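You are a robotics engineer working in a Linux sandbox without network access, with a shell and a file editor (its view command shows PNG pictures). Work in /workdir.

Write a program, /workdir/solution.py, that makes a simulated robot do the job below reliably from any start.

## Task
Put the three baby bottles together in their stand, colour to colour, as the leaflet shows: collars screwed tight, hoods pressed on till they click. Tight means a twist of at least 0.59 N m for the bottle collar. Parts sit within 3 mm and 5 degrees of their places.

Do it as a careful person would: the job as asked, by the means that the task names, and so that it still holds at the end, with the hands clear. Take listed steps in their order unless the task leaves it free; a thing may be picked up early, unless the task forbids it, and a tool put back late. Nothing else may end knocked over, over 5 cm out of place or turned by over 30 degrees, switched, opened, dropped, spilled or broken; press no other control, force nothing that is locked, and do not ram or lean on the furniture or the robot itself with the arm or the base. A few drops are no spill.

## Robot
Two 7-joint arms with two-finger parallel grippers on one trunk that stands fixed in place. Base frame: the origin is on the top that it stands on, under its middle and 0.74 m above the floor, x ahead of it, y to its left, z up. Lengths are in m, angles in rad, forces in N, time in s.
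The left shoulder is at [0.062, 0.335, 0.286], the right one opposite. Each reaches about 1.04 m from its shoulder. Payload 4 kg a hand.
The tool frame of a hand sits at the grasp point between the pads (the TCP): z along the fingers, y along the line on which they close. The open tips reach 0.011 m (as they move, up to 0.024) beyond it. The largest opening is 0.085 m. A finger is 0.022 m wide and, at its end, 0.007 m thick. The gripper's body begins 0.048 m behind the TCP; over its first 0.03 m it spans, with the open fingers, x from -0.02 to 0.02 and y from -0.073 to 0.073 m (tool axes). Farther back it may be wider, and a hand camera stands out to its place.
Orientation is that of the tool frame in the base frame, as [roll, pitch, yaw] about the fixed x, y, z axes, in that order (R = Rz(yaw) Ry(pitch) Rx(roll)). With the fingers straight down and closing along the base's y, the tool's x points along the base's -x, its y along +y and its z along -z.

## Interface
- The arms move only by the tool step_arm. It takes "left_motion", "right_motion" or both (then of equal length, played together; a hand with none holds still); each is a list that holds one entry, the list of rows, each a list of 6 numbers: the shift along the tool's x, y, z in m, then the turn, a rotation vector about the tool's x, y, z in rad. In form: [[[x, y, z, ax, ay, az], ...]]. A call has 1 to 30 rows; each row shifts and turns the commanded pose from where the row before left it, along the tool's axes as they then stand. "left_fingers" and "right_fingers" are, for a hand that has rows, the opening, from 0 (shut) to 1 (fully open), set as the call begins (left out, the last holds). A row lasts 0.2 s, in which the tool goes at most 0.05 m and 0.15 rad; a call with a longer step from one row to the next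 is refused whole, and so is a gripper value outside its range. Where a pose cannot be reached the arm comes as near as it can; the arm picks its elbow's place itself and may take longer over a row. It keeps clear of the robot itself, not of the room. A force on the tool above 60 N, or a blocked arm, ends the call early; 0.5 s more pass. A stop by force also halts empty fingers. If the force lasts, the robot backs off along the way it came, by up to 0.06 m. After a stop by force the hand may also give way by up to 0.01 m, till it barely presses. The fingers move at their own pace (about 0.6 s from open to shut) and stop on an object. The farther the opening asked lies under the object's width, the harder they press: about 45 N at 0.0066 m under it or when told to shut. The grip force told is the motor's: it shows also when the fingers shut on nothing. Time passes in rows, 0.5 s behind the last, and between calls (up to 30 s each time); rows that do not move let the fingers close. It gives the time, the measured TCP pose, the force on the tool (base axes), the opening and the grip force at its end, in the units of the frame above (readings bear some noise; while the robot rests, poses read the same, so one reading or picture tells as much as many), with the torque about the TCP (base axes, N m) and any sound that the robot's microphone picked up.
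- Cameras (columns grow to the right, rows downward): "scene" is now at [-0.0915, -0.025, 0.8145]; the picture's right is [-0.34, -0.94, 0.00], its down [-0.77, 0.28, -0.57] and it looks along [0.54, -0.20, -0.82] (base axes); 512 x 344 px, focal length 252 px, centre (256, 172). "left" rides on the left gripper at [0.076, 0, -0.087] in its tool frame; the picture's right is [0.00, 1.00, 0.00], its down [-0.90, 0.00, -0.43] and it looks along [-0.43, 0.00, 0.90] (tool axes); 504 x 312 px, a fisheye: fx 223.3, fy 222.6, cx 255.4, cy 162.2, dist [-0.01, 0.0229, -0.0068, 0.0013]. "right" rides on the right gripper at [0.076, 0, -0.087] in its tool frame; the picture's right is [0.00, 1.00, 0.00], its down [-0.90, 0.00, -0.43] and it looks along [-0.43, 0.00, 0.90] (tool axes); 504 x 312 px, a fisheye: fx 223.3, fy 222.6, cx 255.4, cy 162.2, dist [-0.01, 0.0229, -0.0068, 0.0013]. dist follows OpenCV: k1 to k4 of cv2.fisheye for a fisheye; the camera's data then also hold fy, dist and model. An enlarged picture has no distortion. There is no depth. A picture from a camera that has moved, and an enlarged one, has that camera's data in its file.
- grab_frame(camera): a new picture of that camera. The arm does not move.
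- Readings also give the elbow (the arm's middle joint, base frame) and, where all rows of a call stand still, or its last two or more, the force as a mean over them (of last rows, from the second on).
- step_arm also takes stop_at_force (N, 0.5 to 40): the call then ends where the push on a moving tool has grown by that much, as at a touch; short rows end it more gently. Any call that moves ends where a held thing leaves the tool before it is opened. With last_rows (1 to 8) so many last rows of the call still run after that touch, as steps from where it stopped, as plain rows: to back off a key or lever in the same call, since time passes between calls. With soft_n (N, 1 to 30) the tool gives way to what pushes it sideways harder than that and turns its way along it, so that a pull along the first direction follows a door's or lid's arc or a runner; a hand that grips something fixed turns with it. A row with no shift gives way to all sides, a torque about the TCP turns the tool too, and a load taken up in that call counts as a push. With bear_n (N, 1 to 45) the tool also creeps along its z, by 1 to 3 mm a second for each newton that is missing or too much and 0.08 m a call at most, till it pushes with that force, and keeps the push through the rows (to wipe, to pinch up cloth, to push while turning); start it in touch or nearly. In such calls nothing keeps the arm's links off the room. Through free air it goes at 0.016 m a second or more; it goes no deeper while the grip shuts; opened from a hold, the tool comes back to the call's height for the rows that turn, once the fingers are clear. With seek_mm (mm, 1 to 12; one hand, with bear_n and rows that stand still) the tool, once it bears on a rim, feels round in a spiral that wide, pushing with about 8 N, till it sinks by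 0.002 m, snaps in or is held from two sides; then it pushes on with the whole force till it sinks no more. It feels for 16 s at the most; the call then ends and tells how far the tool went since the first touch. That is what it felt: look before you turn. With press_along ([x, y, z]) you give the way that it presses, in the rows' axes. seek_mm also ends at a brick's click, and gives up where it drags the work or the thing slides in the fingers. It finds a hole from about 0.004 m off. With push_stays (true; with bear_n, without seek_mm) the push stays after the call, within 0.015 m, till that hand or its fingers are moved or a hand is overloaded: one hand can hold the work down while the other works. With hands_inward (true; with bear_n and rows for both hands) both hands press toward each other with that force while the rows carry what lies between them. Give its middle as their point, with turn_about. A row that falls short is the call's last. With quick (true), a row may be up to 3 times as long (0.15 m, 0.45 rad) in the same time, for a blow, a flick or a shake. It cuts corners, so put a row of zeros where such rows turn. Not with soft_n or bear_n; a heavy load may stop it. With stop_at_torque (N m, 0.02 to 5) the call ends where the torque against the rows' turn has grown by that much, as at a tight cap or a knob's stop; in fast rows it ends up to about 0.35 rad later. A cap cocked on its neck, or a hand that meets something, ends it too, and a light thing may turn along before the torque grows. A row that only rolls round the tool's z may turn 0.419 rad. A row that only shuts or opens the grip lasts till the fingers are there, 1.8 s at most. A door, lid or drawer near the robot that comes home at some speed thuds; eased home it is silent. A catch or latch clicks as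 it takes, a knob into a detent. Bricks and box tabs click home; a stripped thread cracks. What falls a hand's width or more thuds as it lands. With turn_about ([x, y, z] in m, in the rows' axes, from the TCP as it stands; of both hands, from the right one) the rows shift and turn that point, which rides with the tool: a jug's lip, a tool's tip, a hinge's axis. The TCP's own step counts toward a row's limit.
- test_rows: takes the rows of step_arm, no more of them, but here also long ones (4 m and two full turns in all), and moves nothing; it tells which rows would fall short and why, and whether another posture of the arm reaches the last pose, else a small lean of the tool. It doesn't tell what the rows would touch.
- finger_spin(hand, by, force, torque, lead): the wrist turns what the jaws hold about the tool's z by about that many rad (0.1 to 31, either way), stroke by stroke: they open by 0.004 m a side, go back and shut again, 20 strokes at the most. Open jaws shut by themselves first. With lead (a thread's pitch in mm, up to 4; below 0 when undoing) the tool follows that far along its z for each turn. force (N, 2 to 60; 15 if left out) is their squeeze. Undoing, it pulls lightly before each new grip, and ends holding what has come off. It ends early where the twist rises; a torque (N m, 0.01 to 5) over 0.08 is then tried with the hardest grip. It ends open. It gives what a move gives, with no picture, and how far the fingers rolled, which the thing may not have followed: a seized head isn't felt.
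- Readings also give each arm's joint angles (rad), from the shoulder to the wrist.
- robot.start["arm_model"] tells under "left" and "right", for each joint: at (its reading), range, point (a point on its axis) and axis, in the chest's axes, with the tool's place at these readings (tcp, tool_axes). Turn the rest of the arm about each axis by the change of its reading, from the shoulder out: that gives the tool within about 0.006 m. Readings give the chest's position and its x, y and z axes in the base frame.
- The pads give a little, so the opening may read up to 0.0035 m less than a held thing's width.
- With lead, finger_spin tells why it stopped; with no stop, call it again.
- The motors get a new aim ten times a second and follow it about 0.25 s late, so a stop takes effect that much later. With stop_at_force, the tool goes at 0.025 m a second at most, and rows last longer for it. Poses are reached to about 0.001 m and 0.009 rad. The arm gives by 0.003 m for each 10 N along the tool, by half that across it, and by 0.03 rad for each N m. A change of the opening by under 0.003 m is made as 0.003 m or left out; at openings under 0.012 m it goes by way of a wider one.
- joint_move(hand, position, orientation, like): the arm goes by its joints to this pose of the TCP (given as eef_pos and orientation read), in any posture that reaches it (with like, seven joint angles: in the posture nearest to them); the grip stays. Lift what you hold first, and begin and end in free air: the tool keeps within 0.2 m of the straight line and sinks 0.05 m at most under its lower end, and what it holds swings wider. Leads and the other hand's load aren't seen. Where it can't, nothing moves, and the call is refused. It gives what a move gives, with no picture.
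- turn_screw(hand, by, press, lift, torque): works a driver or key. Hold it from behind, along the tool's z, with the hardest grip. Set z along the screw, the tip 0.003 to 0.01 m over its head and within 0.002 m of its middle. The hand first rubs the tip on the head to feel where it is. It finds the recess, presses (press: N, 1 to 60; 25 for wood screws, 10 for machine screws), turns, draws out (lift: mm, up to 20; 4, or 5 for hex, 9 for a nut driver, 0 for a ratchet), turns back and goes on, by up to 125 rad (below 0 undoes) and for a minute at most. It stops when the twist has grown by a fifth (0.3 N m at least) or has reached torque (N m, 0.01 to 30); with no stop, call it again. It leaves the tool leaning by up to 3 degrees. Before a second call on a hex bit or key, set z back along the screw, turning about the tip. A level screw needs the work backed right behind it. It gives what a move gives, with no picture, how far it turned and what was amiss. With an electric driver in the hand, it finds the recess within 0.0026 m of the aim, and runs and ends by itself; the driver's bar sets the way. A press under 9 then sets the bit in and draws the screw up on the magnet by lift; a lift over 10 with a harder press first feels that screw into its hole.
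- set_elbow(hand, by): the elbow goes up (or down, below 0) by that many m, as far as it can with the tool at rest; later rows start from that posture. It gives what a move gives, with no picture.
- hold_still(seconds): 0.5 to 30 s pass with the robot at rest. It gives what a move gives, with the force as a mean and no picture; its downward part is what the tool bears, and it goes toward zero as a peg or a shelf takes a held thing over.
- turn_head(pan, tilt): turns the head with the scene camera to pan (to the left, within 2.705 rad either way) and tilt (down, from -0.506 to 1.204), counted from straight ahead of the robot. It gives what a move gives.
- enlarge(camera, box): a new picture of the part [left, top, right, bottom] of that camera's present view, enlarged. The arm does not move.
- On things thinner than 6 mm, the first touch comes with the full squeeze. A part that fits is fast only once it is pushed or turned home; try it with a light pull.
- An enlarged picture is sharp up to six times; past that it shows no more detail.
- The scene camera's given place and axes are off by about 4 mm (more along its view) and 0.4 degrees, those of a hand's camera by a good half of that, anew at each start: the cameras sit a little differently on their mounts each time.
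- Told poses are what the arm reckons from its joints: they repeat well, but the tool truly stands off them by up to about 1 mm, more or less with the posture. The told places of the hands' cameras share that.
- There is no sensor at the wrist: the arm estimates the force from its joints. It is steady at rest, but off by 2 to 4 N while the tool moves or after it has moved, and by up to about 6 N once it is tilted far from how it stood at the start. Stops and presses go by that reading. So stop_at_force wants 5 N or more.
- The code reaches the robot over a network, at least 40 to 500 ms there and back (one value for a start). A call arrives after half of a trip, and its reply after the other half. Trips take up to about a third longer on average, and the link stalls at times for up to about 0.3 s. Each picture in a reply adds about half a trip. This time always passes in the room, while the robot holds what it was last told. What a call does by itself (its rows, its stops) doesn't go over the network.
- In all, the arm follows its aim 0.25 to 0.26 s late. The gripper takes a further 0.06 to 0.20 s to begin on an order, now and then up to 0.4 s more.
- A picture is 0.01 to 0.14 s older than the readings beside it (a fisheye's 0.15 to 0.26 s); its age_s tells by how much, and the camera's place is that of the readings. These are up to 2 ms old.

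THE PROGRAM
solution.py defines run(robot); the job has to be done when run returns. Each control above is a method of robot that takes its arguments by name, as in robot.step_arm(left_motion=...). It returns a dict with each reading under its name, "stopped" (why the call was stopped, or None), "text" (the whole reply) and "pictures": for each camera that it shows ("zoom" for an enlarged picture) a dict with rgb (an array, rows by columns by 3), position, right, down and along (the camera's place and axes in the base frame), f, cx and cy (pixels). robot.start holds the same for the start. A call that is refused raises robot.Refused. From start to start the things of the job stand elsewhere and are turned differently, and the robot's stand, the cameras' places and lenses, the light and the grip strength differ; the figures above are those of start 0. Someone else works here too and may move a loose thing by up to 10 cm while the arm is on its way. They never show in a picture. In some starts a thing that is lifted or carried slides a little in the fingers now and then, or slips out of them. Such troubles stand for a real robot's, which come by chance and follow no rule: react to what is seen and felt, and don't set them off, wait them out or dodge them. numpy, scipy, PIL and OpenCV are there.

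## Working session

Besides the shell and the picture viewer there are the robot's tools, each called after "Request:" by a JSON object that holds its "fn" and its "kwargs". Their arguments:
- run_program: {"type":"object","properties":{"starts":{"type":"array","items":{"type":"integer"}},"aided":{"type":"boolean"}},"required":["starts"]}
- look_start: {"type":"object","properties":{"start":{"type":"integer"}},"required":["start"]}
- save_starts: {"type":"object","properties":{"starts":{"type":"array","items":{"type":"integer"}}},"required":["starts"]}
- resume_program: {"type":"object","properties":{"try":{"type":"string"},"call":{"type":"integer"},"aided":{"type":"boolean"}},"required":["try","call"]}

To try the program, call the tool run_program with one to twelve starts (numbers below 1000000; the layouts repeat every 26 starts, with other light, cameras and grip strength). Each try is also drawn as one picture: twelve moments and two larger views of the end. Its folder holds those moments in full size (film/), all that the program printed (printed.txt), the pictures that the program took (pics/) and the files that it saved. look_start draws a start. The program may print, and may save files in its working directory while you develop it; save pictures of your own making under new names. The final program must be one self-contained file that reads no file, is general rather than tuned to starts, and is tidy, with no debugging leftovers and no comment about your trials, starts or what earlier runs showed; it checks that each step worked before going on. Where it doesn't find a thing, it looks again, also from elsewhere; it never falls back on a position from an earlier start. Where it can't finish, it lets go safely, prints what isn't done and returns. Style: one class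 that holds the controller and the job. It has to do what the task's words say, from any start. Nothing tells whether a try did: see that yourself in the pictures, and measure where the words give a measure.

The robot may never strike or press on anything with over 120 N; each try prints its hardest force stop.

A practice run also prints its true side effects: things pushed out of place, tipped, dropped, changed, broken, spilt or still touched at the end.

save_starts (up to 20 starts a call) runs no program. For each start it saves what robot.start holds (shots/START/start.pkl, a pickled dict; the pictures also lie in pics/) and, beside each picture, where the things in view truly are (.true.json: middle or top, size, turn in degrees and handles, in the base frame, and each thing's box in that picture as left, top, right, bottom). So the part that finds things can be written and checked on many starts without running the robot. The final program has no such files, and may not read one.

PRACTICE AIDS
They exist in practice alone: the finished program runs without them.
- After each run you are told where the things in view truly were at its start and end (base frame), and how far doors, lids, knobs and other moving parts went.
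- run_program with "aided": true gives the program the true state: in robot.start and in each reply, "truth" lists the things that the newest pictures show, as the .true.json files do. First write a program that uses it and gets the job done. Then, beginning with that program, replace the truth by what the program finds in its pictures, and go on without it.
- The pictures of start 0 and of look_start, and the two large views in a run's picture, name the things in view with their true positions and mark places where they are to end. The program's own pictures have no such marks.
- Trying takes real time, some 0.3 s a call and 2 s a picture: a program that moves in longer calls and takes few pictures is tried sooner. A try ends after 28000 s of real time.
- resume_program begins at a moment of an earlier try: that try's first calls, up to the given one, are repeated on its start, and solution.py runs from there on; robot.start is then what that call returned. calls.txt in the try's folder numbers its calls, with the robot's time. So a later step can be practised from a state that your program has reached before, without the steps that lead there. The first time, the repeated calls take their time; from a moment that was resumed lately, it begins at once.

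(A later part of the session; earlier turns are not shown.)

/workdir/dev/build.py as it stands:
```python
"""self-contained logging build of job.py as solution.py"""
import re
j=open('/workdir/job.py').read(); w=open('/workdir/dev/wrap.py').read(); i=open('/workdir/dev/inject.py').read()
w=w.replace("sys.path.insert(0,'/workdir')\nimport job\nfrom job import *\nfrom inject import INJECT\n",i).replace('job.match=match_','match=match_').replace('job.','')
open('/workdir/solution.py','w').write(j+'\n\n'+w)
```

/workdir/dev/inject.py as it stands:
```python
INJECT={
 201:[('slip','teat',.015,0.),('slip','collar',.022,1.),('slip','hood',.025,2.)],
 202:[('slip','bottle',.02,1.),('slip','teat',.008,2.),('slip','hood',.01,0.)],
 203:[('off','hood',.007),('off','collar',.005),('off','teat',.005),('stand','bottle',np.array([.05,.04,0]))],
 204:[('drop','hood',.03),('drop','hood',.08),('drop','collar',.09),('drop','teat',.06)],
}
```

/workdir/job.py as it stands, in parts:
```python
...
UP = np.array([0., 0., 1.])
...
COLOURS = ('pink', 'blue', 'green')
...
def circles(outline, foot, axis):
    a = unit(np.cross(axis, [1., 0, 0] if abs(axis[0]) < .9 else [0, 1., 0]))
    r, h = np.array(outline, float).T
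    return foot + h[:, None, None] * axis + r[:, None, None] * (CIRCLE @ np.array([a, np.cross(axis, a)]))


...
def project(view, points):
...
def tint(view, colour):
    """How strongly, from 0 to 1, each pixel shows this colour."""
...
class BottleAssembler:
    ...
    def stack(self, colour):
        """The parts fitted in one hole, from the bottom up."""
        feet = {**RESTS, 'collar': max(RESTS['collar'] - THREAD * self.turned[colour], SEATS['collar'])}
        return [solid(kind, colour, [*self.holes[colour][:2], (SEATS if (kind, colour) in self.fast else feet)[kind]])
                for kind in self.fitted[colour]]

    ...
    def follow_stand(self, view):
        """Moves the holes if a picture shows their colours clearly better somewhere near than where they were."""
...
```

```bash
cd /workdir; cat dev/wrap.py; python dev/build.py; wc -l solution.py; ls runs | tail -5
```

```text
"""dev wrapper: logs everything to log.txt, compares with truth, saves fits, injects faults"""
import sys,pickle,time,traceback,os
sys.path.insert(0,'/workdir')
import job
from job import *
from inject import INJECT
np.set_printoptions(precision=4,suppress=True,linewidth=200)
N={'bottle':'baby bottle','teat':'bottle teat','dome':'bottle teat','collar':'bottle collar','hood':'bottle hood','ring':'bottle stand'}
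def mm(v,d=1): return '('+' '.join('%.*f'%(d,x*1000) for x in np.ravel(v))+')'
def ff(v,d=0): return '('+' '.join('%.*f'%(d,x) for x in np.ravel(v))+')'
LAST={}
_match=job.match
def match_(view,colour,model,start,hidden=(),*a,**k):
    r=_match(view,colour,model,start,hidden,*a,**k); LAST.update(view=view,hidden=hidden,fit=r,score=r.score); return r
job.match=match_
def desc(t): return '%s %s%s'%(t.colour[0],t.kind,mm(middle_of(t)[:2],0))+('' if upright(t) else ' lean%d h%d'%(np.degrees(np.arccos(t.axis[2])),np.degrees(heading_of(t))))
class Dev(job.BottleAssembler):
    def __init__(s,robot):
        s.f=open('log.txt','w'); s.n=0; s.truth=robot.start.get('truth') or []; s.aided=bool(s.truth); s.k=0; s.t0=time.time(); s.notes=[]
        s.inj=list(INJECT.get(int(os.getcwd().split('start')[-1].split('_')[0]),[]))
        super().__init__(robot)
    def log(s,*a): print(*a,file=s.f,flush=True)
    def due(s,*key):
        for i in s.inj:
            if i[:len(key)]==key: s.inj.remove(i); s.log('== INJECT',i); return i
    def call(s,name,**k):
        s.n+=1
        r=super().call(name,**k)
        if r.get('truth'): s.truth=r['truth']
        h=s.hand or k.get('hand')
        if name in('step_arm','joint_move') and h:
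            o=' '.join('%s=%.3g'%(a.split('_')[-1][:4] if a!='bear_n' else 'bear',b*(85 if 'fing' in a else 1)) for a,b in k.items() if isinstance(b,(int,float)))
            rows=k.get(h+'_motion',[[]])[0]
            extra=[l[:90] for l in r['text'].split('\n') if not l.startswith(('t:','left_','right_','chest','head','stops so')) and 'joints allow' not in l and l.strip()]
            p,R=s.pose(h)
            s.log('  #%d %s%d %s p%s y%.2f t%.2f F%s T%s w%.1f g%.0f'%(s.n,name[0]+h[0],len(rows),o,mm(p),np.arctan2(R[0,1],-R[1,1]),np.arctan2(R[2,0],-R[2,2]),ff(r[h+'_wrist_force']),ff(r[h+'_ft_torque'],2),r[h+'_gripper_width']*1000,r[h+'_finger_force']),*extra)
        return r
    def true(s,kind,xy):
        T=[t for t in s.truth if t['name']==N[kind]]
        if not T or not s.aided: return None
        if kind=='ring':
            t=T[0]; T=[dict(t,centre=np.array(t['centre'])+k*.0825*level(np.radians(t['yaw']))) for k in(-1,0,1)]
        return min(T,key=lambda t:np.linalg.norm(np.array(t['centre'][:2])-xy[:2]))
    def show(s,tag,things,score,shown,extra='',was=None):
        top=things[-1]; t=s.true(top.kind,middle_of(top)); view=LAST['view']
        s.log('  FIT%d@%d %s %s s%.2f v%.2f'%(s.k,s.n,tag,desc(top),score,shown),'' if t is None else 'err%s dz%.1f tilt%s'%(mm(middle_of(top)[:2]-t['centre'][:2]),(top.foot[2]-t['foot_top_z'][0])*1000,t['tilt']),extra)
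        v={k:view[k] for k in('position','right','down','along','f','cx','cy')}; v['png']=cv2.imencode('.jpg',view['rgb'],[1,97,cv2.IMWRITE_JPEG_SAMPLING_FACTOR,cv2.IMWRITE_JPEG_SAMPLING_FACTOR_444])[1]
        with open('fits.pkl','ab') as f: pickle.dump(dict(tag=tag,n=s.n,i=s.k,view=v,hidden=LAST['hidden'],things=things,score=score,shown=shown,truth=s.truth,pose=s.pose(),cal=s.hand in s.mount_errors,was=was,opening=s.opening()),f)
        s.k+=1
    def locate(s,things):
        fit=super().locate(things); s.show('loc',fit.things,fit.score,fit.shown,'e%.2f'%fit.sharpness); return fit
    def gauge(s,lifted):
        if s.held.kind=='bottle': return
        was=s.in_hand(*s.pose()); super().gauge(lifted); now=s.in_hand(*s.pose()); d=now.foot-was.foot
        s.show('slid' if lifted else 'took',[now],LAST['score'],LAST['fit'].shown,'d'+mm(d),was)
        if lifted and abs(d[2])>.0025: s.notes.append('%s slid %.0f'%(was.kind,d[2]*1000))
    def calibrate(s):
        s.log('== calibrate',s.hand)
        try: super().calibrate()
        finally: s.log('  mount',mm(s.mount_errors.get(s.hand,np.zeros(1))))
    def state(s,xy,r=.04):
        if s.aided: s.log('  TRUE',' '.join('%s%s y%d t%d z%s;'%(t['name'].split()[-1],mm(t['centre'][:2],0),t['yaw'],t['tilt'],t['foot_top_z'][0]) for t in s.truth if np.linalg.norm(np.array(t['centre'][:2])-xy[:2])<r or 'stand' in t['name']))
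    def search(s):
        super().search(); s.log('== search',s.all_found(),'leaflet',s.leaflet,'holes',{c:mm(h[:2],0) for c,h in s.holes.items()})
        s.log('    ','; '.join('%s %.2f %s'%(desc(p),p.score,(lambda t:'' if t is None else 'e%.0f'%(np.linalg.norm(middle_of(p)[:2]-t['centre'][:2])*1000))(s.true(p.kind,middle_of(p)))) for p in s.loose()))
    def rel(s,foot):
        if not s.aided: return s.log('  REL')
        s.call('enlarge',camera=s.hand,box=[150,60,350,260]); a,b=s.true('collar',foot),s.true('bottle',foot)
        s.log('  REL',a and b and (a['yaw']-b['yaw'])%360,'bottle',b and b['yaw'])
    def tighten(s,foot,plan,press,torque):
        s.rel(foot); s.log('== tighten',press,'tilt %.2f'%plan.tilt); r=super().tighten(foot,plan,press,torque); s.log('  tight',r); s.rel(foot)
        s.proofs+='+' if r else '-'
        return r
    def screw(s,colour):
        s.proofs=''; s.log('== screw',colour)
        try: super().screw(colour)
        finally: s.notes.append(s.proofs)
    def view_hole(s,colour,*a,**k):
        try: return super().view_hole(colour,*a,**k)
        finally: s.state(s.holes[colour],.03)
    def put(s,colour,yaw,tilt):
        s.log('== put',s.held.kind,colour,'%.2f %.2f'%(yaw,tilt)); kind=s.held.kind
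        i=s.due('drop',kind)
        if i: s.rise(i[2]); s.play([STILL]*3,GRIPS[kind].width+.006)
        i=s.due('lay',kind)
        if i:
            spot,y,t=s.held.place; s.held.place=(spot,y,t+i[2]); s.set_down(); raise RuntimeError('laid')
        i=s.due('stand',kind)
        if i: s.holes={c:h+i[2] for c,h in s.holes.items()}
        s.off=s.due('off',kind)
        return super().put(colour,yaw,tilt)
    def slip(s):
        s.play([STILL]*3,GRIPS[s.held.kind].width+.006); raise RuntimeError('injected slip')
    def aim_at_hole(s,colour,hover,yaw,tilt,opening=None):
        r=super().aim_at_hole(colour,hover,yaw,tilt,opening)
        i=s.held and s.due('slip',s.held.kind)
        if i:
            s.glide(s.pose()[0]+(r-s.held_foot())*[1,1,0]+i[2]*level(yaw+i[3])); s.slip()
        return r
    def align(s,spot):
        super().align(spot)
        if getattr(s,'off',None):
            o,s.off=s.off,None; s.glide(s.pose()[0]+o[2]*level(s.stance()[1]),within=.002); s.play([STILL]*2,GRIPS[s.held.kind].width+.008)
    def advance(s):
        try: return super().advance()
        except Exception as e:
            s.log('== recover',repr(e)); s.notes.append('%s@%d'%(str(e)[:40],s.n)); raise
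    def run(s):
        try: super().run()
        except BaseException:
            s.log(traceback.format_exc()); print(traceback.format_exc()[-300:])
        finally: print('real %.0fs'%(time.time()-s.t0),s.notes)
def logged(name):
    def f(s,*a,**k):
        s.log('==',name,*[desc(x) if hasattr(x,'foot') else np.round(x,2) if isinstance(x,float) else x for x in a if not isinstance(x,np.ndarray)])
        return getattr(job.BottleAssembler,name)(s,*a,**k)
    setattr(Dev,name,f)
for n in ('confirm','snap','survey','look_from','set_down','set_aside','review','go_ready'): logged(n)
def run(robot): Dev(robot).run()
1579 solution.py
031_start246
031_start247
031_start249
031_start251
031_start252
```

Request:
{"fn": "run_program", "kwargs": {"starts": [201,202], "aided": true}}

```text
start 201: the program ran to its end; ended at 1618 s after 1191 calls; force stops 0; side effects: none; picture: runs/032_start201/film.png
truly, at the start (base frame, m): bottle stand middle [0.396, -0.364, 0.017], turned -46.0 degrees; baby bottle middle [0.638, -0.427, 0.055], turned -91.0 degrees; bottle teat middle [0.236, -0.417, 0.021], turned -22.0 degrees; baby bottle middle [0.54, -0.359, 0.055], turned 96.0 degrees; bottle teat middle [0.346, -0.496, 0.021], turned 80.0 degrees; baby bottle middle [0.41, -0.685, 0.055], turned 25.0 degrees; bottle teat middle [0.541, -0.59, 0.021], turned -160.0 degrees; bottle collar middle [0.391, -0.554, 0.009], turned -138.0 degrees; bottle hood middle [0.132, -0.112, 0.022], turned 166.0 degrees; bottle collar middle [0.209, -0.07, 0.009], turned 18.0 degrees; bottle hood middle [0.216, -0.182, 0.022], turned -23.0 degrees; bottle collar middle [0.375, -0.226, 0.009], turned 142.0 degrees; bottle hood middle [0.085, -0.211, 0.022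], turned -133.0 degrees; bottle leaflet middle [0.664, -0.239, 0.133], turned -44.0 degrees
truly, at the end (base frame, m): bottle stand middle [0.394, -0.362, 0.017], turned -46.0 degrees; baby bottle middle [0.338, -0.302, 0.061], turned -116.0 degrees; bottle teat middle [0.45, -0.422, 0.129], turned -50.0 degrees; baby bottle middle [0.394, -0.361, 0.061], turned 87.0 degrees; bottle teat middle [0.394, -0.361, 0.129], turned 143.0 degrees; baby bottle middle [0.45, -0.422, 0.061], turned 21.0 degrees; bottle teat middle [0.337, -0.302, 0.129], turned -169.0 degrees; bottle collar middle [0.338, -0.302, 0.111], turned 38.0 degrees; bottle hood middle [0.338, -0.302, 0.136], turned -95.0 degrees; bottle collar middle [0.394, -0.361, 0.111], turned 112.0 degrees; bottle hood middle [0.394, -0.361, 0.136], turned -63.0 degrees; bottle collar middle [0.45, -0.422, 0.111], turned -140.0 degrees; bottle hood middle [0.45, -0.422, 0.136], turned 137.0 degrees
Beginning the step anew: injected slip.
Beginning the step anew: the teat is not in the pink place.
Beginning the step anew: injected slip.
Beginning the step anew: the collar is not in the pink place.
Beginning the step anew: there is no way to take the collar.
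Beginning the step anew: there is no way to take the collar.
Beginning the step anew: the collar is not in the pink place.
Beginning the step anew: the collar is not in the pink place.
Beginning the step anew: the collar is not in the pink place.
Beginning the step anew: a move was stopped: stopped in row 27 (left hand): the arm was blocked (upper arm on something outside); the commanded pose is now the measured one.
Beginning the step anew: the collar is not in the pink place.
Beginning the step anew: injected slip.
Beginning the step anew: the hood is not in the pink place.
All three bottles are put together.
real 1781s ['injected slip@88', 'the teat is not in the pink place@106', 'injected slip@216', 'the collar is not in the pink place@234', 'there is no way to take the collar@254', 'there is no way to take the collar@272', '---++', '++', 'the collar is not in the pink place@591', 'the collar is not in the pink place@679', 'the collar is not in the pink place@767', 'a move was stopped: stopped in row 27 (l@816', 'the collar is not in the pink place@902', '+-+', 'injected slip@1054', 'the hood is not in the pink place@1072']

start 202: the program ran to its end; ended at 1020 s after 642 calls; force stops 0; side effects: none; picture: runs/032_start202/film.png
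truly, at the start (base frame, m): bottle stand middle [0.555, 0.436, 0.017], turned -132.0 degrees; baby bottle middle [0.668, 0.262, 0.055], turned 30.0 degrees; bottle teat middle [0.55, 0.08, 0.021], turned 149.0 degrees; baby bottle middle [0.62, 0.349, 0.055], turned -131.0 degrees; baby bottle middle [0.72, 0.567, 0.055], turned -85.0 degrees; bottle teat middle [0.544, 0.274, 0.021], turned -57.0 degrees; bottle collar middle [0.471, 0.239, 0.009], turned 142.0 degrees; bottle hood middle [0.237, 0.357, 0.022], turned 177.0 degrees; bottle collar middle [0.343, 0.059, 0.009], turned 18.0 degrees; bottle hood middle [0.393, 0.14, 0.022], turned 58.0 degrees; bottle collar middle [0.359, 0.223, 0.009], turned 65.0 degrees; bottle hood middle [0.613, 0.142, 0.022], turned -26.0 degrees; bottle leaflet middle [0.392, 0.598, 0.133], turned 59.0 degrees
truly, at the end (base frame, m): bottle stand middle [0.557, 0.436, 0.017], turned -131.0 degrees; baby bottle middle [0.612, 0.498, 0.061], turned 32.0 degrees; bottle teat middle [0.557, 0.437, 0.129], turned 146.0 degrees; baby bottle middle [0.557, 0.436, 0.061], turned -105.0 degrees; baby bottle middle [0.503, 0.374, 0.061], turned -145.0 degrees; bottle teat middle [0.611, 0.498, 0.129], turned -60.0 degrees; bottle collar middle [0.612, 0.498, 0.111], turned -60.0 degrees; bottle hood middle [0.612, 0.498, 0.136], turned -84.0 degrees; bottle collar middle [0.557, 0.436, 0.111], turned -117.0 degrees; bottle hood middle [0.557, 0.436, 0.136], turned 100.0 degrees; bottle collar middle [0.503, 0.374, 0.111], turned -149.0 degrees; bottle hood middle [0.503, 0.374, 0.136], turned 52.0 degrees
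Beginning the step anew: injected slip.
Beginning the step anew: the bottle is not in the pink place.
Beginning the step anew: injected slip.
Beginning the step anew: the green hood is not where it had been seen.
Beginning the step anew: injected slip.
All three bottles are put together.
real 1269s ['injected slip@40', 'the bottle is not in the pink place@63', 'injected slip@164', '-+-+', '+-+', '++', 'the green hood is not where it had been @518', 'injected slip@545']
```

```bash
cd /workdir/runs/032_start201; grep -n -E "^==|FIT|TRUE" log.txt | awk -F: '$1>330' | cut -c1-230 | grep -v -E "tighten|TRUE" | sed -n 1,140p
```

```text
331:== search False leaflet [ 0.6041 -0.3099 -0.7536] holes {'pink': '(303 -312)', 'blue': '(360 -370)', 'green': '(417 -429)'}
334:== confirm g collar(366 -231) 0.19 0.0
336:  FIT45@358 loc g collar(375 -226) s0.87 v1.00 err(-0.1 0.2) dz0.0 tilt0 e0.89
340:  FIT46@362 took g collar(375 -226) s0.89 v0.92 err(-0.4 0.2) dz0.0 tilt0 d(-0.3 -0.1 0.0)
342:== put collar green -0.68 0.00
344:  FIT47@365 loc a teat(454 -424) s1.00 v0.66 err(0.4 -0.1) dz0.0 tilt0 e0.79
346:  FIT48@366 slid g collar(401 -417) s0.95 v0.92 err(0.3 0.5) dz-0.0 tilt0 d(-0.0 -0.0 -0.1)
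352:== review green -0.68 0.0
354:  FIT49@373 loc g collar(453 -423) s0.88 v1.00 err(-0.0 0.5) dz0.0 tilt0 e0.84
356:== screw green
358:  FIT50@375 loc g collar(453 -424) s0.87 v1.00 err(-0.2 -0.2) dz0.0 tilt0 e0.77
489:== confirm b collar(207 -71) 1.06 0.0
491:  FIT51@496 loc b collar(209 -70) s0.78 v1.00 err(0.1 0.2) dz0.0 tilt0 e0.88
495:  FIT52@500 took b collar(209 -70) s0.75 v0.92 err(0.3 -0.1) dz-0.0 tilt0 d(-0.1 -0.1 0.0)
497:== put collar blue -0.09 0.00
499:  FIT53@503 loc a teat(391 -361) s0.98 v0.89 err(-0.4 0.6) dz0.0 tilt0 e0.84
501:  FIT54@504 slid b collar(378 -363) s0.94 v0.90 err(0.5 0.1) dz0.4 tilt0 d(-0.0 0.0 0.3)
507:== review blue -0.09 0.0
509:  FIT55@511 loc b collar(390 -362) s0.85 v1.00 err(-0.7 0.3) dz0.0 tilt0 e0.83
511:== screw blue
513:  FIT56@513 loc b collar(390 -362) s0.85 v1.00 err(-0.7 0.1) dz0.0 tilt0 e0.80
595:== review pink -0.32 0.0
597:  FIT57@591 loc p collar(358 -312) s0.38 v0.92 err(-34.3 48.6) dz6.0 tilt0 e0.37
599:== recover RuntimeError('the collar is not in the pink place')
602:== go_ready
605:== survey -0.94
606:== look_from right 0.49 0.33 0.05
609:== look_from right 0.33 0.45 0.5
611:== look_from right 0.82 0.33 0.05
613:== look_from right 1.07 0.45 0.5
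615:== look_from right -0.24 0.33 0.05
617:== look_from right -0.52 0.45 0.5
619:== look_from left -1.39 0.33 0.05
620:== go_ready
625:== look_from left -0.98 0.45 0.5
627:== look_from left -0.55 0.33 0.05
628:== look_from left -0.36 0.45 0.5
629:== look_from left -1.99 0.33 0.05
630:== look_from left -2.04 0.45 0.5
631:== survey -0.14
632:== go_ready
635:== survey -1.74
636:== search False leaflet [ 0.6041 -0.3099 -0.7536] holes {'pink': '(341 -307)', 'blue': '(390 -361)', 'green': '(453 -424)'}
639:== review pink -0.18 0.0
641:  FIT58@677 loc a teat(336 -303) s0.98 v1.00 err(-0.3 0.6) dz0.0 tilt0 e0.75
643:== review pink -0.32 0.0
645:  FIT59@679 loc p collar(358 -312) s0.38 v0.92 err(-33.7 48.9) dz6.0 tilt0 e0.36
647:== recover RuntimeError('the collar is not in the pink place')
650:== go_ready
653:== survey -0.94
654:== look_from right 0.41 0.33 0.05
657:== look_from right 0.17 0.45 0.5
659:== look_from right 0.9 0.33 0.05
661:== look_from right 1.12 0.45 0.5
663:== look_from right -0.05 0.33 0.05
665:== look_from right -0.62 0.45 0.5
667:== look_from left -1.24 0.33 0.05
668:== go_ready
673:== look_from left -1.42 0.45 0.5
675:== look_from left -0.23 0.33 0.05
676:== look_from left -0.13 0.45 0.5
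677:== look_from left -1.93 0.33 0.05
678:== look_from left -1.75 0.45 0.5
679:== survey -0.14
680:== go_ready
683:== survey -1.74
684:== search False leaflet [ 0.6041 -0.3099 -0.7536] holes {'pink': '(341 -307)', 'blue': '(390 -361)', 'green': '(453 -424)'}
687:== review pink -0.18 0.0
689:  FIT60@765 loc a teat(335 -304) s0.98 v1.00 err(-0.9 0.2) dz0.0 tilt0 e0.74
691:== review pink -0.32 0.0
693:  FIT61@767 loc p collar(358 -312) s0.38 v0.91 err(-33.5 48.9) dz6.0 tilt0 e0.38
695:== recover RuntimeError('the collar is not in the pink place')
698:== go_ready
701:== survey -0.94
702:== look_from right 0.57 0.33 0.05
705:== look_from right 0.44 0.45 0.5
707:== look_from right 0.81 0.33 0.05
709:== search True leaflet [ 0.6041 -0.3099 -0.7536] holes {'pink': '(341 -307)', 'blue': '(390 -361)', 'green': '(453 -424)'}
711:== review pink -0.18 0.0
713:  FIT62@800 loc a teat(335 -303) s0.98 v1.00 err(-1.1 0.5) dz0.0 tilt0 e0.76
715:== set_aside p collar(177 -126) lean90 h-118 p collar(341 -307)
716:== go_ready
720:== calibrate left
722:  FIT63@805 loc p hood(126 -110) s0.95 v0.92 err(0.2 -0.5) dz0.0 tilt0 e0.58
724:  FIT64@807 loc p hood(126 -110) s0.98 v0.99 err(0.1 -0.8) dz0.0 tilt0 e0.59
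726:  FIT65@809 loc p hood(127 -109) s0.96 v1.00 err(0.6 -0.3) dz0.0 tilt0 e0.54
728:  FIT66@811 loc p hood(126 -109) s0.97 v1.00 err(0.3 0.2) dz0.0 tilt0 e0.58
730:  FIT67@813 loc p hood(126 -109) s0.93 v1.00 err(-0.2 0.4) dz0.0 tilt0 e0.58
732:  FIT68@815 loc p hood(126 -109) s0.98 v1.00 err(-0.2 0.0) dz0.0 tilt0 e0.62
734:== confirm p collar(177 -126) lean90 h-118 -2.47 0.96
736:== recover RuntimeError('a move was stopped: stopped in row 27 (left hand): the arm was blocked (upper arm on something outside); the commanded pose is now the measured one')
739:== go_ready
742:== survey -0.94
743:== look_from right 0.3 0.33 0.05
746:== look_from right 0.39 0.45 0.5
748:== look_from right 1.17 0.33 0.05
750:== look_from right 1.0 0.45 0.5
752:== look_from right -0.27 0.33 0.05
754:== look_from right -0.3 0.45 0.5
756:== look_from left -1.24 0.33 0.05
757:== go_ready
762:== look_from left -1.18 0.45 0.5
764:== look_from left -0.5 0.33 0.05
765:== look_from left -0.32 0.45 0.5
766:== look_from left -2.14 0.33 0.05
767:== look_from left -1.98 0.45 0.5
768:== survey -0.14
769:== go_ready
772:== survey -1.74
773:== search False leaflet [ 0.6041 -0.3099 -0.7536] holes {'pink': '(341 -307)', 'blue': '(390 -361)', 'green': '(453 -424)'}
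776:== review pink -0.32 0.0
778:  FIT69@902 loc p collar(358 -312) s0.38 v0.91 err(-33.8 48.5) dz6.0 tilt0 e0.37
780:== recover RuntimeError('the collar is not in the pink place')
783:== go_ready
786:== survey -0.94
787:== look_from right -0.02 0.33 0.05
790:== look_from right 0.69 0.45 0.5
792:== look_from right 0.84 0.33 0.05
794:== search True leaflet [ 0.6041 -0.3099 -0.7536] holes {'pink': '(341 -307)', 'blue': '(390 -361)', 'green': '(453 -424)'}
796:== review pink -0.18 0.0
798:  FIT70@935 loc a teat(335 -303) s0.98 v1.00 err(-0.7 0.6) dz0.0 tilt0 e0.74
800:== set_aside p collar(177 -125) lean90 h-118 p collar(341 -307)
801:== confirm p collar(177 -125) lean90 h-118 0.67 -0.79
803:  FIT71@937 loc p collar(177 -123) lean90 h-117 s0.92 v0.78 err(0.7 0.9) dz31.5 tilt90 e0.83
811:== set_down
816:== set_aside p collar(537 -593) lean90 h-129 p collar(341 -307)
817:== confirm p collar(537 -593) lean90 h-129 -2.26 -0.7
819:  FIT72@950 loc p collar(533 -593) lean90 h-128 s0.95 v1.00 err(0.3 0.6) dz31.5 tilt90 e0.56
826:== set_down
831:== confirm p collar(537 -593) -0.49 0.0
833:  FIT73@962 loc p collar(537 -592) s0.89 v1.00 err(-0.0 0.3) dz0.0 tilt0 e0.89
838:  FIT74@967 took p collar(537 -591) s0.91 v0.92 err(-0.1 0.7) dz-1.0 tilt0 d(-0.2 0.1 0.0)
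840:== put collar pink -0.32 0.00
842:  FIT75@970 loc a teat(335 -303) s0.98 v0.93 err(-0.9 0.5) dz0.0 tilt0 e0.83
844:  FIT76@971 slid p collar(321 -301) s0.97 v0.91 err(-0.9 0.1) dz-0.9 tilt0 d(0.0 0.0 -0.1)
851:== review pink -0.32 0.0
853:  FIT77@979 loc p collar(334 -303) s0.90 v1.00 err(-0.9 -0.0) dz0.0 tilt0 e0.81
855:== screw pink
857:  FIT78@981 loc p collar(335 -303) s0.88 v1.00 err(0.4 -0.2) dz0.0 tilt0 e0.80
924:== confirm p hood(131 -120) 1.25 -0.17
```

View /workdir/runs/032_start201/film.png

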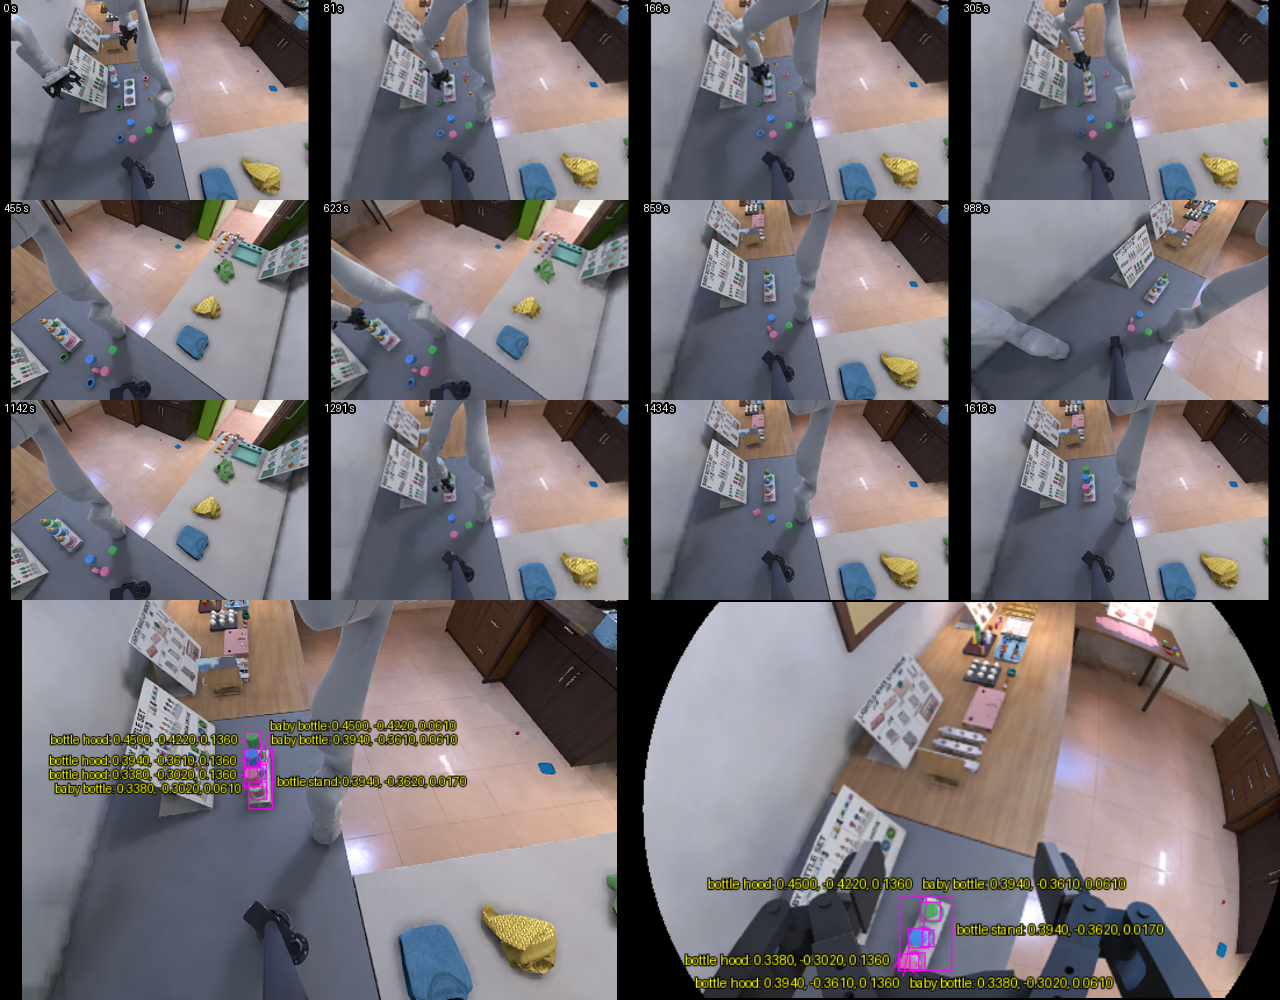

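```bash
cd /workdir/runs/032_start201; sed -n '245,333p' log.txt | grep -E "^==|FIT|^    " | cut -c1-330; echo; sed -n '715,741p' log.txt | cut -c1-260; sed -n '637,638p;710p' log.txt | cut -c1-400
```

```text
== INJECT ('slip', 'collar', 0.022, 1.0)
== recover RuntimeError('injected slip')
== go_ready
== survey -0.94
== search True leaflet [ 0.6041 -0.3099 -0.7536] holes {'pink': '(339 -306)', 'blue': '(395 -365)', 'green': '(453 -423)'}
     g hood(85 -220) 0.87 e9; b hood(211 -193) 0.86 e8; g collar(373 -233) 0.77 e7; b collar(208 -79) 0.76 e9; p hood(131 -120) 0.62 e12
== review pink 0.1 0.0
  FIT41@234 loc p collar(362 -304) s0.34 v1.00 err(-12.7 -78.3) dz109.0 tilt0 e0.38
== recover RuntimeError('the collar is not in the pink place')
== go_ready
== survey -0.94
== search True leaflet [ 0.6041 -0.3099 -0.7536] holes {'pink': '(339 -306)', 'blue': '(395 -365)', 'green': '(453 -423)'}
     g hood(85 -220) 0.87 e9; b hood(211 -193) 0.86 e8; g collar(373 -233) 0.76 e7; b collar(208 -79) 0.76 e9; p collar(174 -131) lean90 h-117 0.73 e7; p hood(131 -120) 0.62 e12
== review pink 0.8 0.0
  FIT42@252 loc a teat(339 -306) s0.98 v1.00 err(-0.9 -0.3) dz0.0 tilt0 e0.75
== set_aside p collar(174 -131) lean90 h-117 p collar(339 -306)
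== confirm p collar(174 -131) lean90 h-117 1.06 0.0
  FIT43@254 loc p collar(176 -124) lean90 h-118 s0.96 v0.82 err(-0.2 0.3) dz31.5 tilt90 e0.60
== recover RuntimeError('there is no way to take the collar')
== go_ready
== survey -0.94
== search True leaflet [ 0.6041 -0.3099 -0.7536] holes {'pink': '(339 -306)', 'blue': '(395 -365)', 'green': '(453 -423)'}
     g hood(85 -220) 0.87 e9; b hood(211 -193) 0.86 e8; g collar(373 -233) 0.76 e7; b collar(208 -79) 0.76 e9; p hood(131 -120) 0.62 e12; p collar(174 -131) lean90 h-118 0.73 e7
== set_aside p collar(174 -131) lean90 h-118 p collar(339 -306)
== confirm p collar(174 -131) lean90 h-118 1.06 0.0
  FIT44@272 loc p collar(176 -123) lean90 h-118 s0.96 v0.83 err(-0.2 0.7) dz31.5 tilt90 e0.62
== recover RuntimeError('there is no way to take the collar')
== go_ready
== survey -0.94
== look_from right 1.03 0.33 0.05
== look_from right 0.43 0.45 0.5
== look_from right 0.94 0.33 0.05
== look_from right 1.44 0.45 0.5
== look_from right 0.07 0.33 0.05
== look_from right -0.04 0.45 0.5
== look_from left -1.74 0.33 0.05
== look_from left -0.91 0.45 0.5
== go_ready
== look_from left -0.36 0.33 0.05
== look_from left -0.94 0.45 0.5
== look_from left -2.35 0.33 0.05
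== look_from left -2.05 0.45 0.5
== survey -0.14
== go_ready
== survey -1.74
== search False leaflet [ 0.6041 -0.3099 -0.7536] holes {'pink': '(303 -312)', 'blue': '(360 -370)', 'green': '(417 -429)'}
     g hood(83 -214) 0.94 e4; b hood(210 -187) 0.91 e3; p hood(119 -117) 0.90 e10; b collar(207 -71) 0.82 e3; g collar(366 -231) 0.78 e11

== set_aside p collar(177 -126) lean90 h-118 p collar(341 -307)
== go_ready
  #801 sr10  p(346.3 -470.9 466.8) y-0.47 t-0.00 F(1 0 -1) T(-0.26 0.36 -0.02) w84.7 g0
  #802 jr0  p(372.0 -484.8 807.0) y-0.47 t0.90 F(1 1 -0) T(-0.04 0.14 -0.34) w84.7 g0
  #803 jl0  p(276.7 95.5 465.6) y-0.82 t0.04 F(1 -1 2) T(0.34 0.17 0.06) w85.1 g0
== calibrate left
  #804 sl24 fing=85 p(126.6 -116.4 113.7) y2.66 t0.01 F(0 1 0) T(-0.05 0.06 0.05) w85.1 g0
  FIT63@805 loc p hood(126 -110) s0.95 v0.92 err(0.2 -0.5) dz0.0 tilt0 e0.58
  #806 sl4 fing=85 p(185.2 -147.4 134.1) y2.66 t-0.00 F(-1 -0 2) T(-0.03 -0.11 0.08) w85.1 g0
  FIT64@807 loc p hood(126 -110) s0.98 v0.99 err(0.1 -0.8) dz0.0 tilt0 e0.59
  #808 sl19 fing=85 p(131.8 -125.0 113.9) y-1.42 t-0.00 F(1 -0 0) T(0.06 0.20 0.03) w85.1 g0
  FIT65@809 loc p hood(127 -109) s0.96 v1.00 err(0.6 -0.3) dz0.0 tilt0 e0.54
  #810 sl4 fing=85 p(122.4 -60.2 133.0) y-1.42 t0.00 F(0 -0 0) T(0.11 0.08 0.10) w85.1 g0
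  FIT66@811 loc p hood(126 -109) s0.97 v1.00 err(0.3 0.2) dz0.0 tilt0 e0.58
  #812 sl19 fing=85 p(134.2 -116.1 114.1) y0.78 t0.00 F(1 1 1) T(-0.04 0.03 -0.03) w85.1 g0
  FIT67@813 loc p hood(126 -109) s0.93 v1.00 err(-0.2 0.4) dz0.0 tilt0 e0.58
  #814 sl4 fing=85 p(88.8 -161.7 135.0) y0.78 t0.00 F(0 0 2) T(-0.01 0.16 -0.08) w85.1 g0
  FIT68@815 loc p hood(126 -109) s0.98 v1.00 err(-0.2 0.0) dz0.0 tilt0 e0.62
  mount (0.4 0.4 -0.7 0.1 -0.6 -0.3)
== confirm p collar(177 -126) lean90 h-118 -2.47 0.96
  #816 sl29 fing=62 p(189.1 -118.6 163.2) y-2.29 t0.89 F(2 -2 -2) T(-0.06 0.38 -0.39) w62.5 g0 the left upper arm leant on something, up to 48 N hardest press of base, trunk or arm so far: 47 N stopped in row 27 (left hand): the arm was blocked (upper arm on s
== recover RuntimeError('a move was stopped: stopped in row 27 (left hand): the arm was blocked (upper arm on something outside); the commanded pose is now the measured one')
  #817 sl1 fing=74.5 p(189.2 -118.6 163.3) y-2.29 t0.89 F(2 -2 -2) T(-0.07 0.38 -0.39) w74.4 g0 hardest press of base, trunk or arm so far: 47 N
  #818 sl4  p(189.1 -118.6 230.0) y-2.29 t0.89 F(3 -2 -3) T(-0.25 0.52 -0.49) w74.4 g0 hardest press of base, trunk or arm so far: 47 N
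== go_ready
  #819 sl16  p(277.2 94.4 466.0) y-0.82 t0.00 F(0 -0 1) T(0.19 0.01 0.00) w74.4 g0 hardest press of base, trunk or arm so far: 47 N
  #820 jl0  p(296.8 73.6 806.3) y-0.82 t0.89 F(4 -2 -1) T(0.16 0.03 -0.18) w74.4 g0 hardest press of base, trunk or arm so far: 47 N
     g hood(84 -214) 0.94 e3; p hood(119 -117) 0.91 e10; b hood(211 -187) 0.89 e2
  #675 jr0  p(345.9 -472.1 465.7) y-0.46 t0.04 F(1 0 -1) T(-0.17 0.16 -0.06) w84.7 g0
     g hood(84 -214) 0.94 e3; b hood(210 -188) 0.88 e3; p hood(131 -120) 0.62 e12; p collar(177 -126) lean90 h-118 0.78 e2
```

```bash
cd /workdir/runs; grep -l "leant on" */log.txt; echo; grep -h -o "hardest press of base, trunk or arm so far: [0-9]* N" */log.txt | sort | uniq -c | sort -k10 -n | tail -5; ls 032_start201/pics | grep scene | head -40 | tr '\n' ' '; grep -n "turn_head" 032_start201/calls.txt | head -20
```

```text
025_start98/log.txt
032_start201/log.txt

     21 hardest press of base, trunk or arm so far: 34 N
    225 hardest press of base, trunk or arm so far: 47 N
000_scene.json 000_scene.png 010_scene.json 010_scene.png 1116_scene.json 1116_scene.png 1134_scene.json 1134_scene.png 115_scene.json 115_scene.png 135_scene.json 135_scene.png 256_scene.json 256_scene.png 275_scene.json 275_scene.png 296_scene.json 296_scene.png 315_scene.json 315_scene.png 374_scene.json 374_scene.png 385_scene.json 385_scene.png 647_scene.json 647_scene.png 705_scene.json 705_scene.png 716_scene.json 716_scene.png 736_scene.json 736_scene.png 794_scene.json 794_scene.png 805_scene.json 805_scene.png 825_scene.json 825_scene.png 875_scene.json 875_scene.png 7:7 25.8 s turn_head
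93:93 155.9 s turn_head
111:111 175.7 s turn_head
221:221 332.4 s turn_head
239:239 350.3 s turn_head
259:259 374.5 s turn_head
277:277 397.3 s turn_head
334:334 450.4 s turn_head
345:345 455.2 s turn_head
596:596 858.7 s turn_head
653:653 909.5 s turn_head
664:664 914.1 s turn_head
684:684 934.6 s turn_head
741:741 987.9 s turn_head
752:752 992.5 s turn_head
772:772 1013.0 s turn_head
821:821 1086.0 s turn_head
878:878 1137.1 s turn_head
889:889 1141.8 s turn_head
907:907 1160.4 s turn_head
```

```bash
cd /workdir/runs; grep -n -B6 "leant on" 025_start98/log.txt | cut -c1-220 | head -12; python - <<'E'
from PIL import Image
ims=[Image.open('/workdir/runs/032_start201/pics/%s_scene.png'%n) for n in ('315','374','385','705')]
W=Image.new('RGB',(1024,688))
for i,m in enumerate(ims): W.paste(m,(512*(i%2),344*(i//2)))
W.save('/workdir/dev/v.png')
E
```

```text
177-  #164 sl3  p(538.7 273.6 88.1) y-0.13 t0.92 F(0 -2 3) T(0.14 0.22 0.16) w23.1 g39 left hand out of reach, approached as far as the arm can: row 1 (row 1: joint 4 at its end
178-  #165 sl3  p(538.7 273.6 88.1) y-0.13 t0.92 F(0 -2 3) T(0.13 0.20 0.15) w23.1 g40 left hand out of reach, approached as far as the arm can: row 1 (row 1: joint 4 at its end
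179-== recover RuntimeError('the arm fell 12 mm short')
180-  #166 sl5  p(538.5 274.4 192.3) y-0.13 t0.92 F(0 -2 1) T(0.24 0.27 0.00) w23.1 g38
181-== set_down
182-  #167 sl5  p(536.7 274.2 139.5) y-0.12 t0.93 F(1 -1 1) T(0.23 0.32 0.03) w23.1 g39 left hand out of reach, approached as far as the arm can: row 2 (row 2: joint 4 at its end
183:  #168 sl13 forc=7 p(540.6 274.9 129.5) y-0.12 t0.93 F(0 -0 -0) T(0.12 0.17 0.01) w23.1 g40 the left upper arm leant on something, up to 75 N hardest press of base, trunk or arm so far: 34 N stopped in row 3 (left ha
```

View /workdir/dev/v.png

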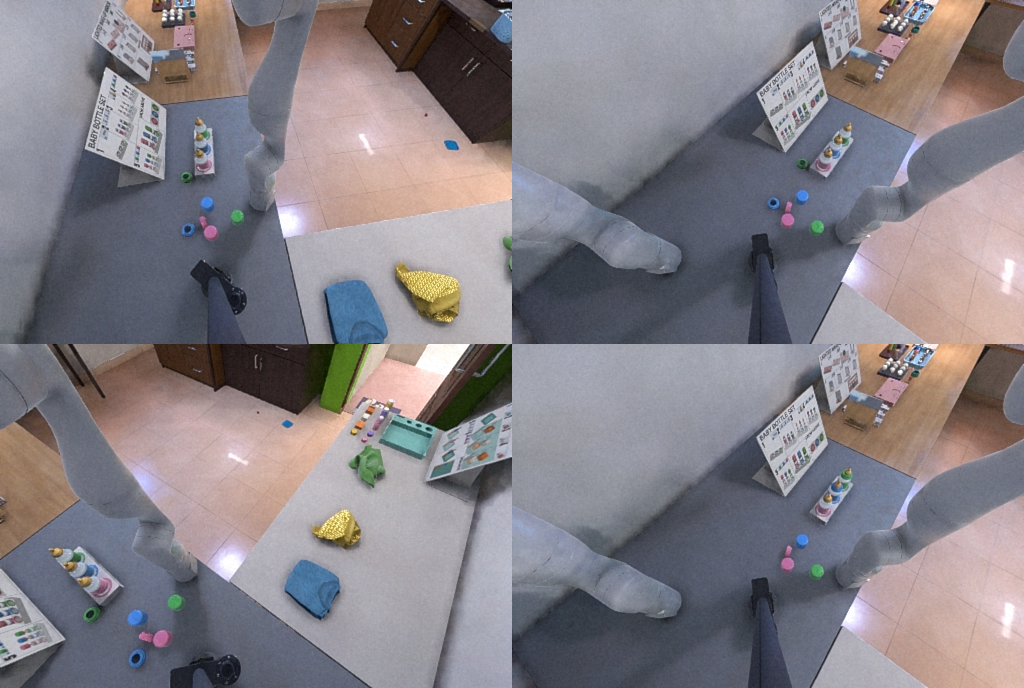

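```bash
cd /workdir; cat dev/pic.py | head -30; cat > dev/t_follow.py <<'E'
import sys,json; sys.path.insert(0,'/workdir')
import job,numpy as np
from job import *
from PIL import Image
def load(p):
    d=json.load(open(p+'.json')); v={k:np.array(x) if isinstance(x,list) else x for k,x in d.items()}
    v['rgb']=np.array(Image.open(p+'.png').convert('RGB')); return v
s=object.__new__(BottleAssembler)
for n in ('315','374','385'):
    s.holes={'pink':np.array([.339,-.306,.034]),'blue':np.array([.395,-.365,.034]),'green':np.array([.453,-.423,.034])}
    s.fitted={c:['bottle','teat'] for c in COLOURS}; s.fast=set(); s.turned=dict.fromkeys(COLOURS,0.); s.centres={}
    v=load('/workdir/runs/032_start201/pics/%s_scene'%n)
    if n=='315': print({k:x for k,x in v.items() if k!='rgb'})
    s.follow_stand(v); print(n,s.holes)
E
python dev/t_follow.py
```

```text
import json,cv2,numpy as np,sys
sys.path.insert(0,'/workdir')
def pic(f):
    j=json.load(open(f+'.json')); v={k:np.array(x) if isinstance(x,list) else x for k,x in j.items()}; v['rgb']=cv2.imread(f+'.png')[...,::-1].copy(); return v
{'position': array([-0.1197, -0.0555,  0.8057]), 'right': array([-0.8089, -0.5879,  0.    ]), 'down': array([-0.5097,  0.7013, -0.4984]), 'along': array([ 0.293 , -0.4032, -0.8669]), 'f': 214.7, 'cx': 256.0, 'cy': 172.0, 'age_s': 0.042}
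315 {'pink': array([ 0.339, -0.306,  0.034]), 'blue': array([ 0.395, -0.365,  0.034]), 'green': array([ 0.453, -0.423,  0.034])}
374 {'pink': array([ 0.339, -0.306,  0.034]), 'blue': array([ 0.395, -0.365,  0.034]), 'green': array([ 0.453, -0.423,  0.034])}
385 {'pink': array([ 0.3027457 , -0.31224778,  0.034     ]), 'blue': array([ 0.3595086 , -0.37050444,  0.034     ]), 'green': array([ 0.4167457 , -0.42924778,  0.034     ])}
```

```bash
cd /workdir; cat >> dev/t_follow.py <<'E'
import cv2
v=load('/workdir/runs/032_start201/pics/385_scene')
im=cv2.resize(v['rgb'][180:300,20:160],None,fx=5,fy=5,interpolation=cv2.INTER_CUBIC)
T=np.stack([tint(v,c) for c in ('pink','green','blue')],-1)[180:300,20:160]
t=cv2.resize((T*255).astype(np.uint8),None,fx=5,fy=5,interpolation=cv2.INTER_NEAREST)
old={'pink':np.array([.339,-.306,.034]),'blue':np.array([.395,-.365,.034]),'green':np.array([.453,-.423,.034])}
for H,col in ((old,(255,255,0)),(s.holes,(255,255,255))):
  for c,h in H.items():
    for r,z in ((.0305,0),(.015,.061-.034)):
        for p in project(v,circles([(r,z)],h,UP)[0,::4]):
            for I in (im,t): cv2.circle(I,tuple(((p-[20,180]+.5)*5).astype(int)),2,col,-1)
Image.fromarray(np.hstack([im,t])).save('/workdir/dev/v.png')
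E
python dev/t_follow.py >/dev/null
```

```text
(no output)
```

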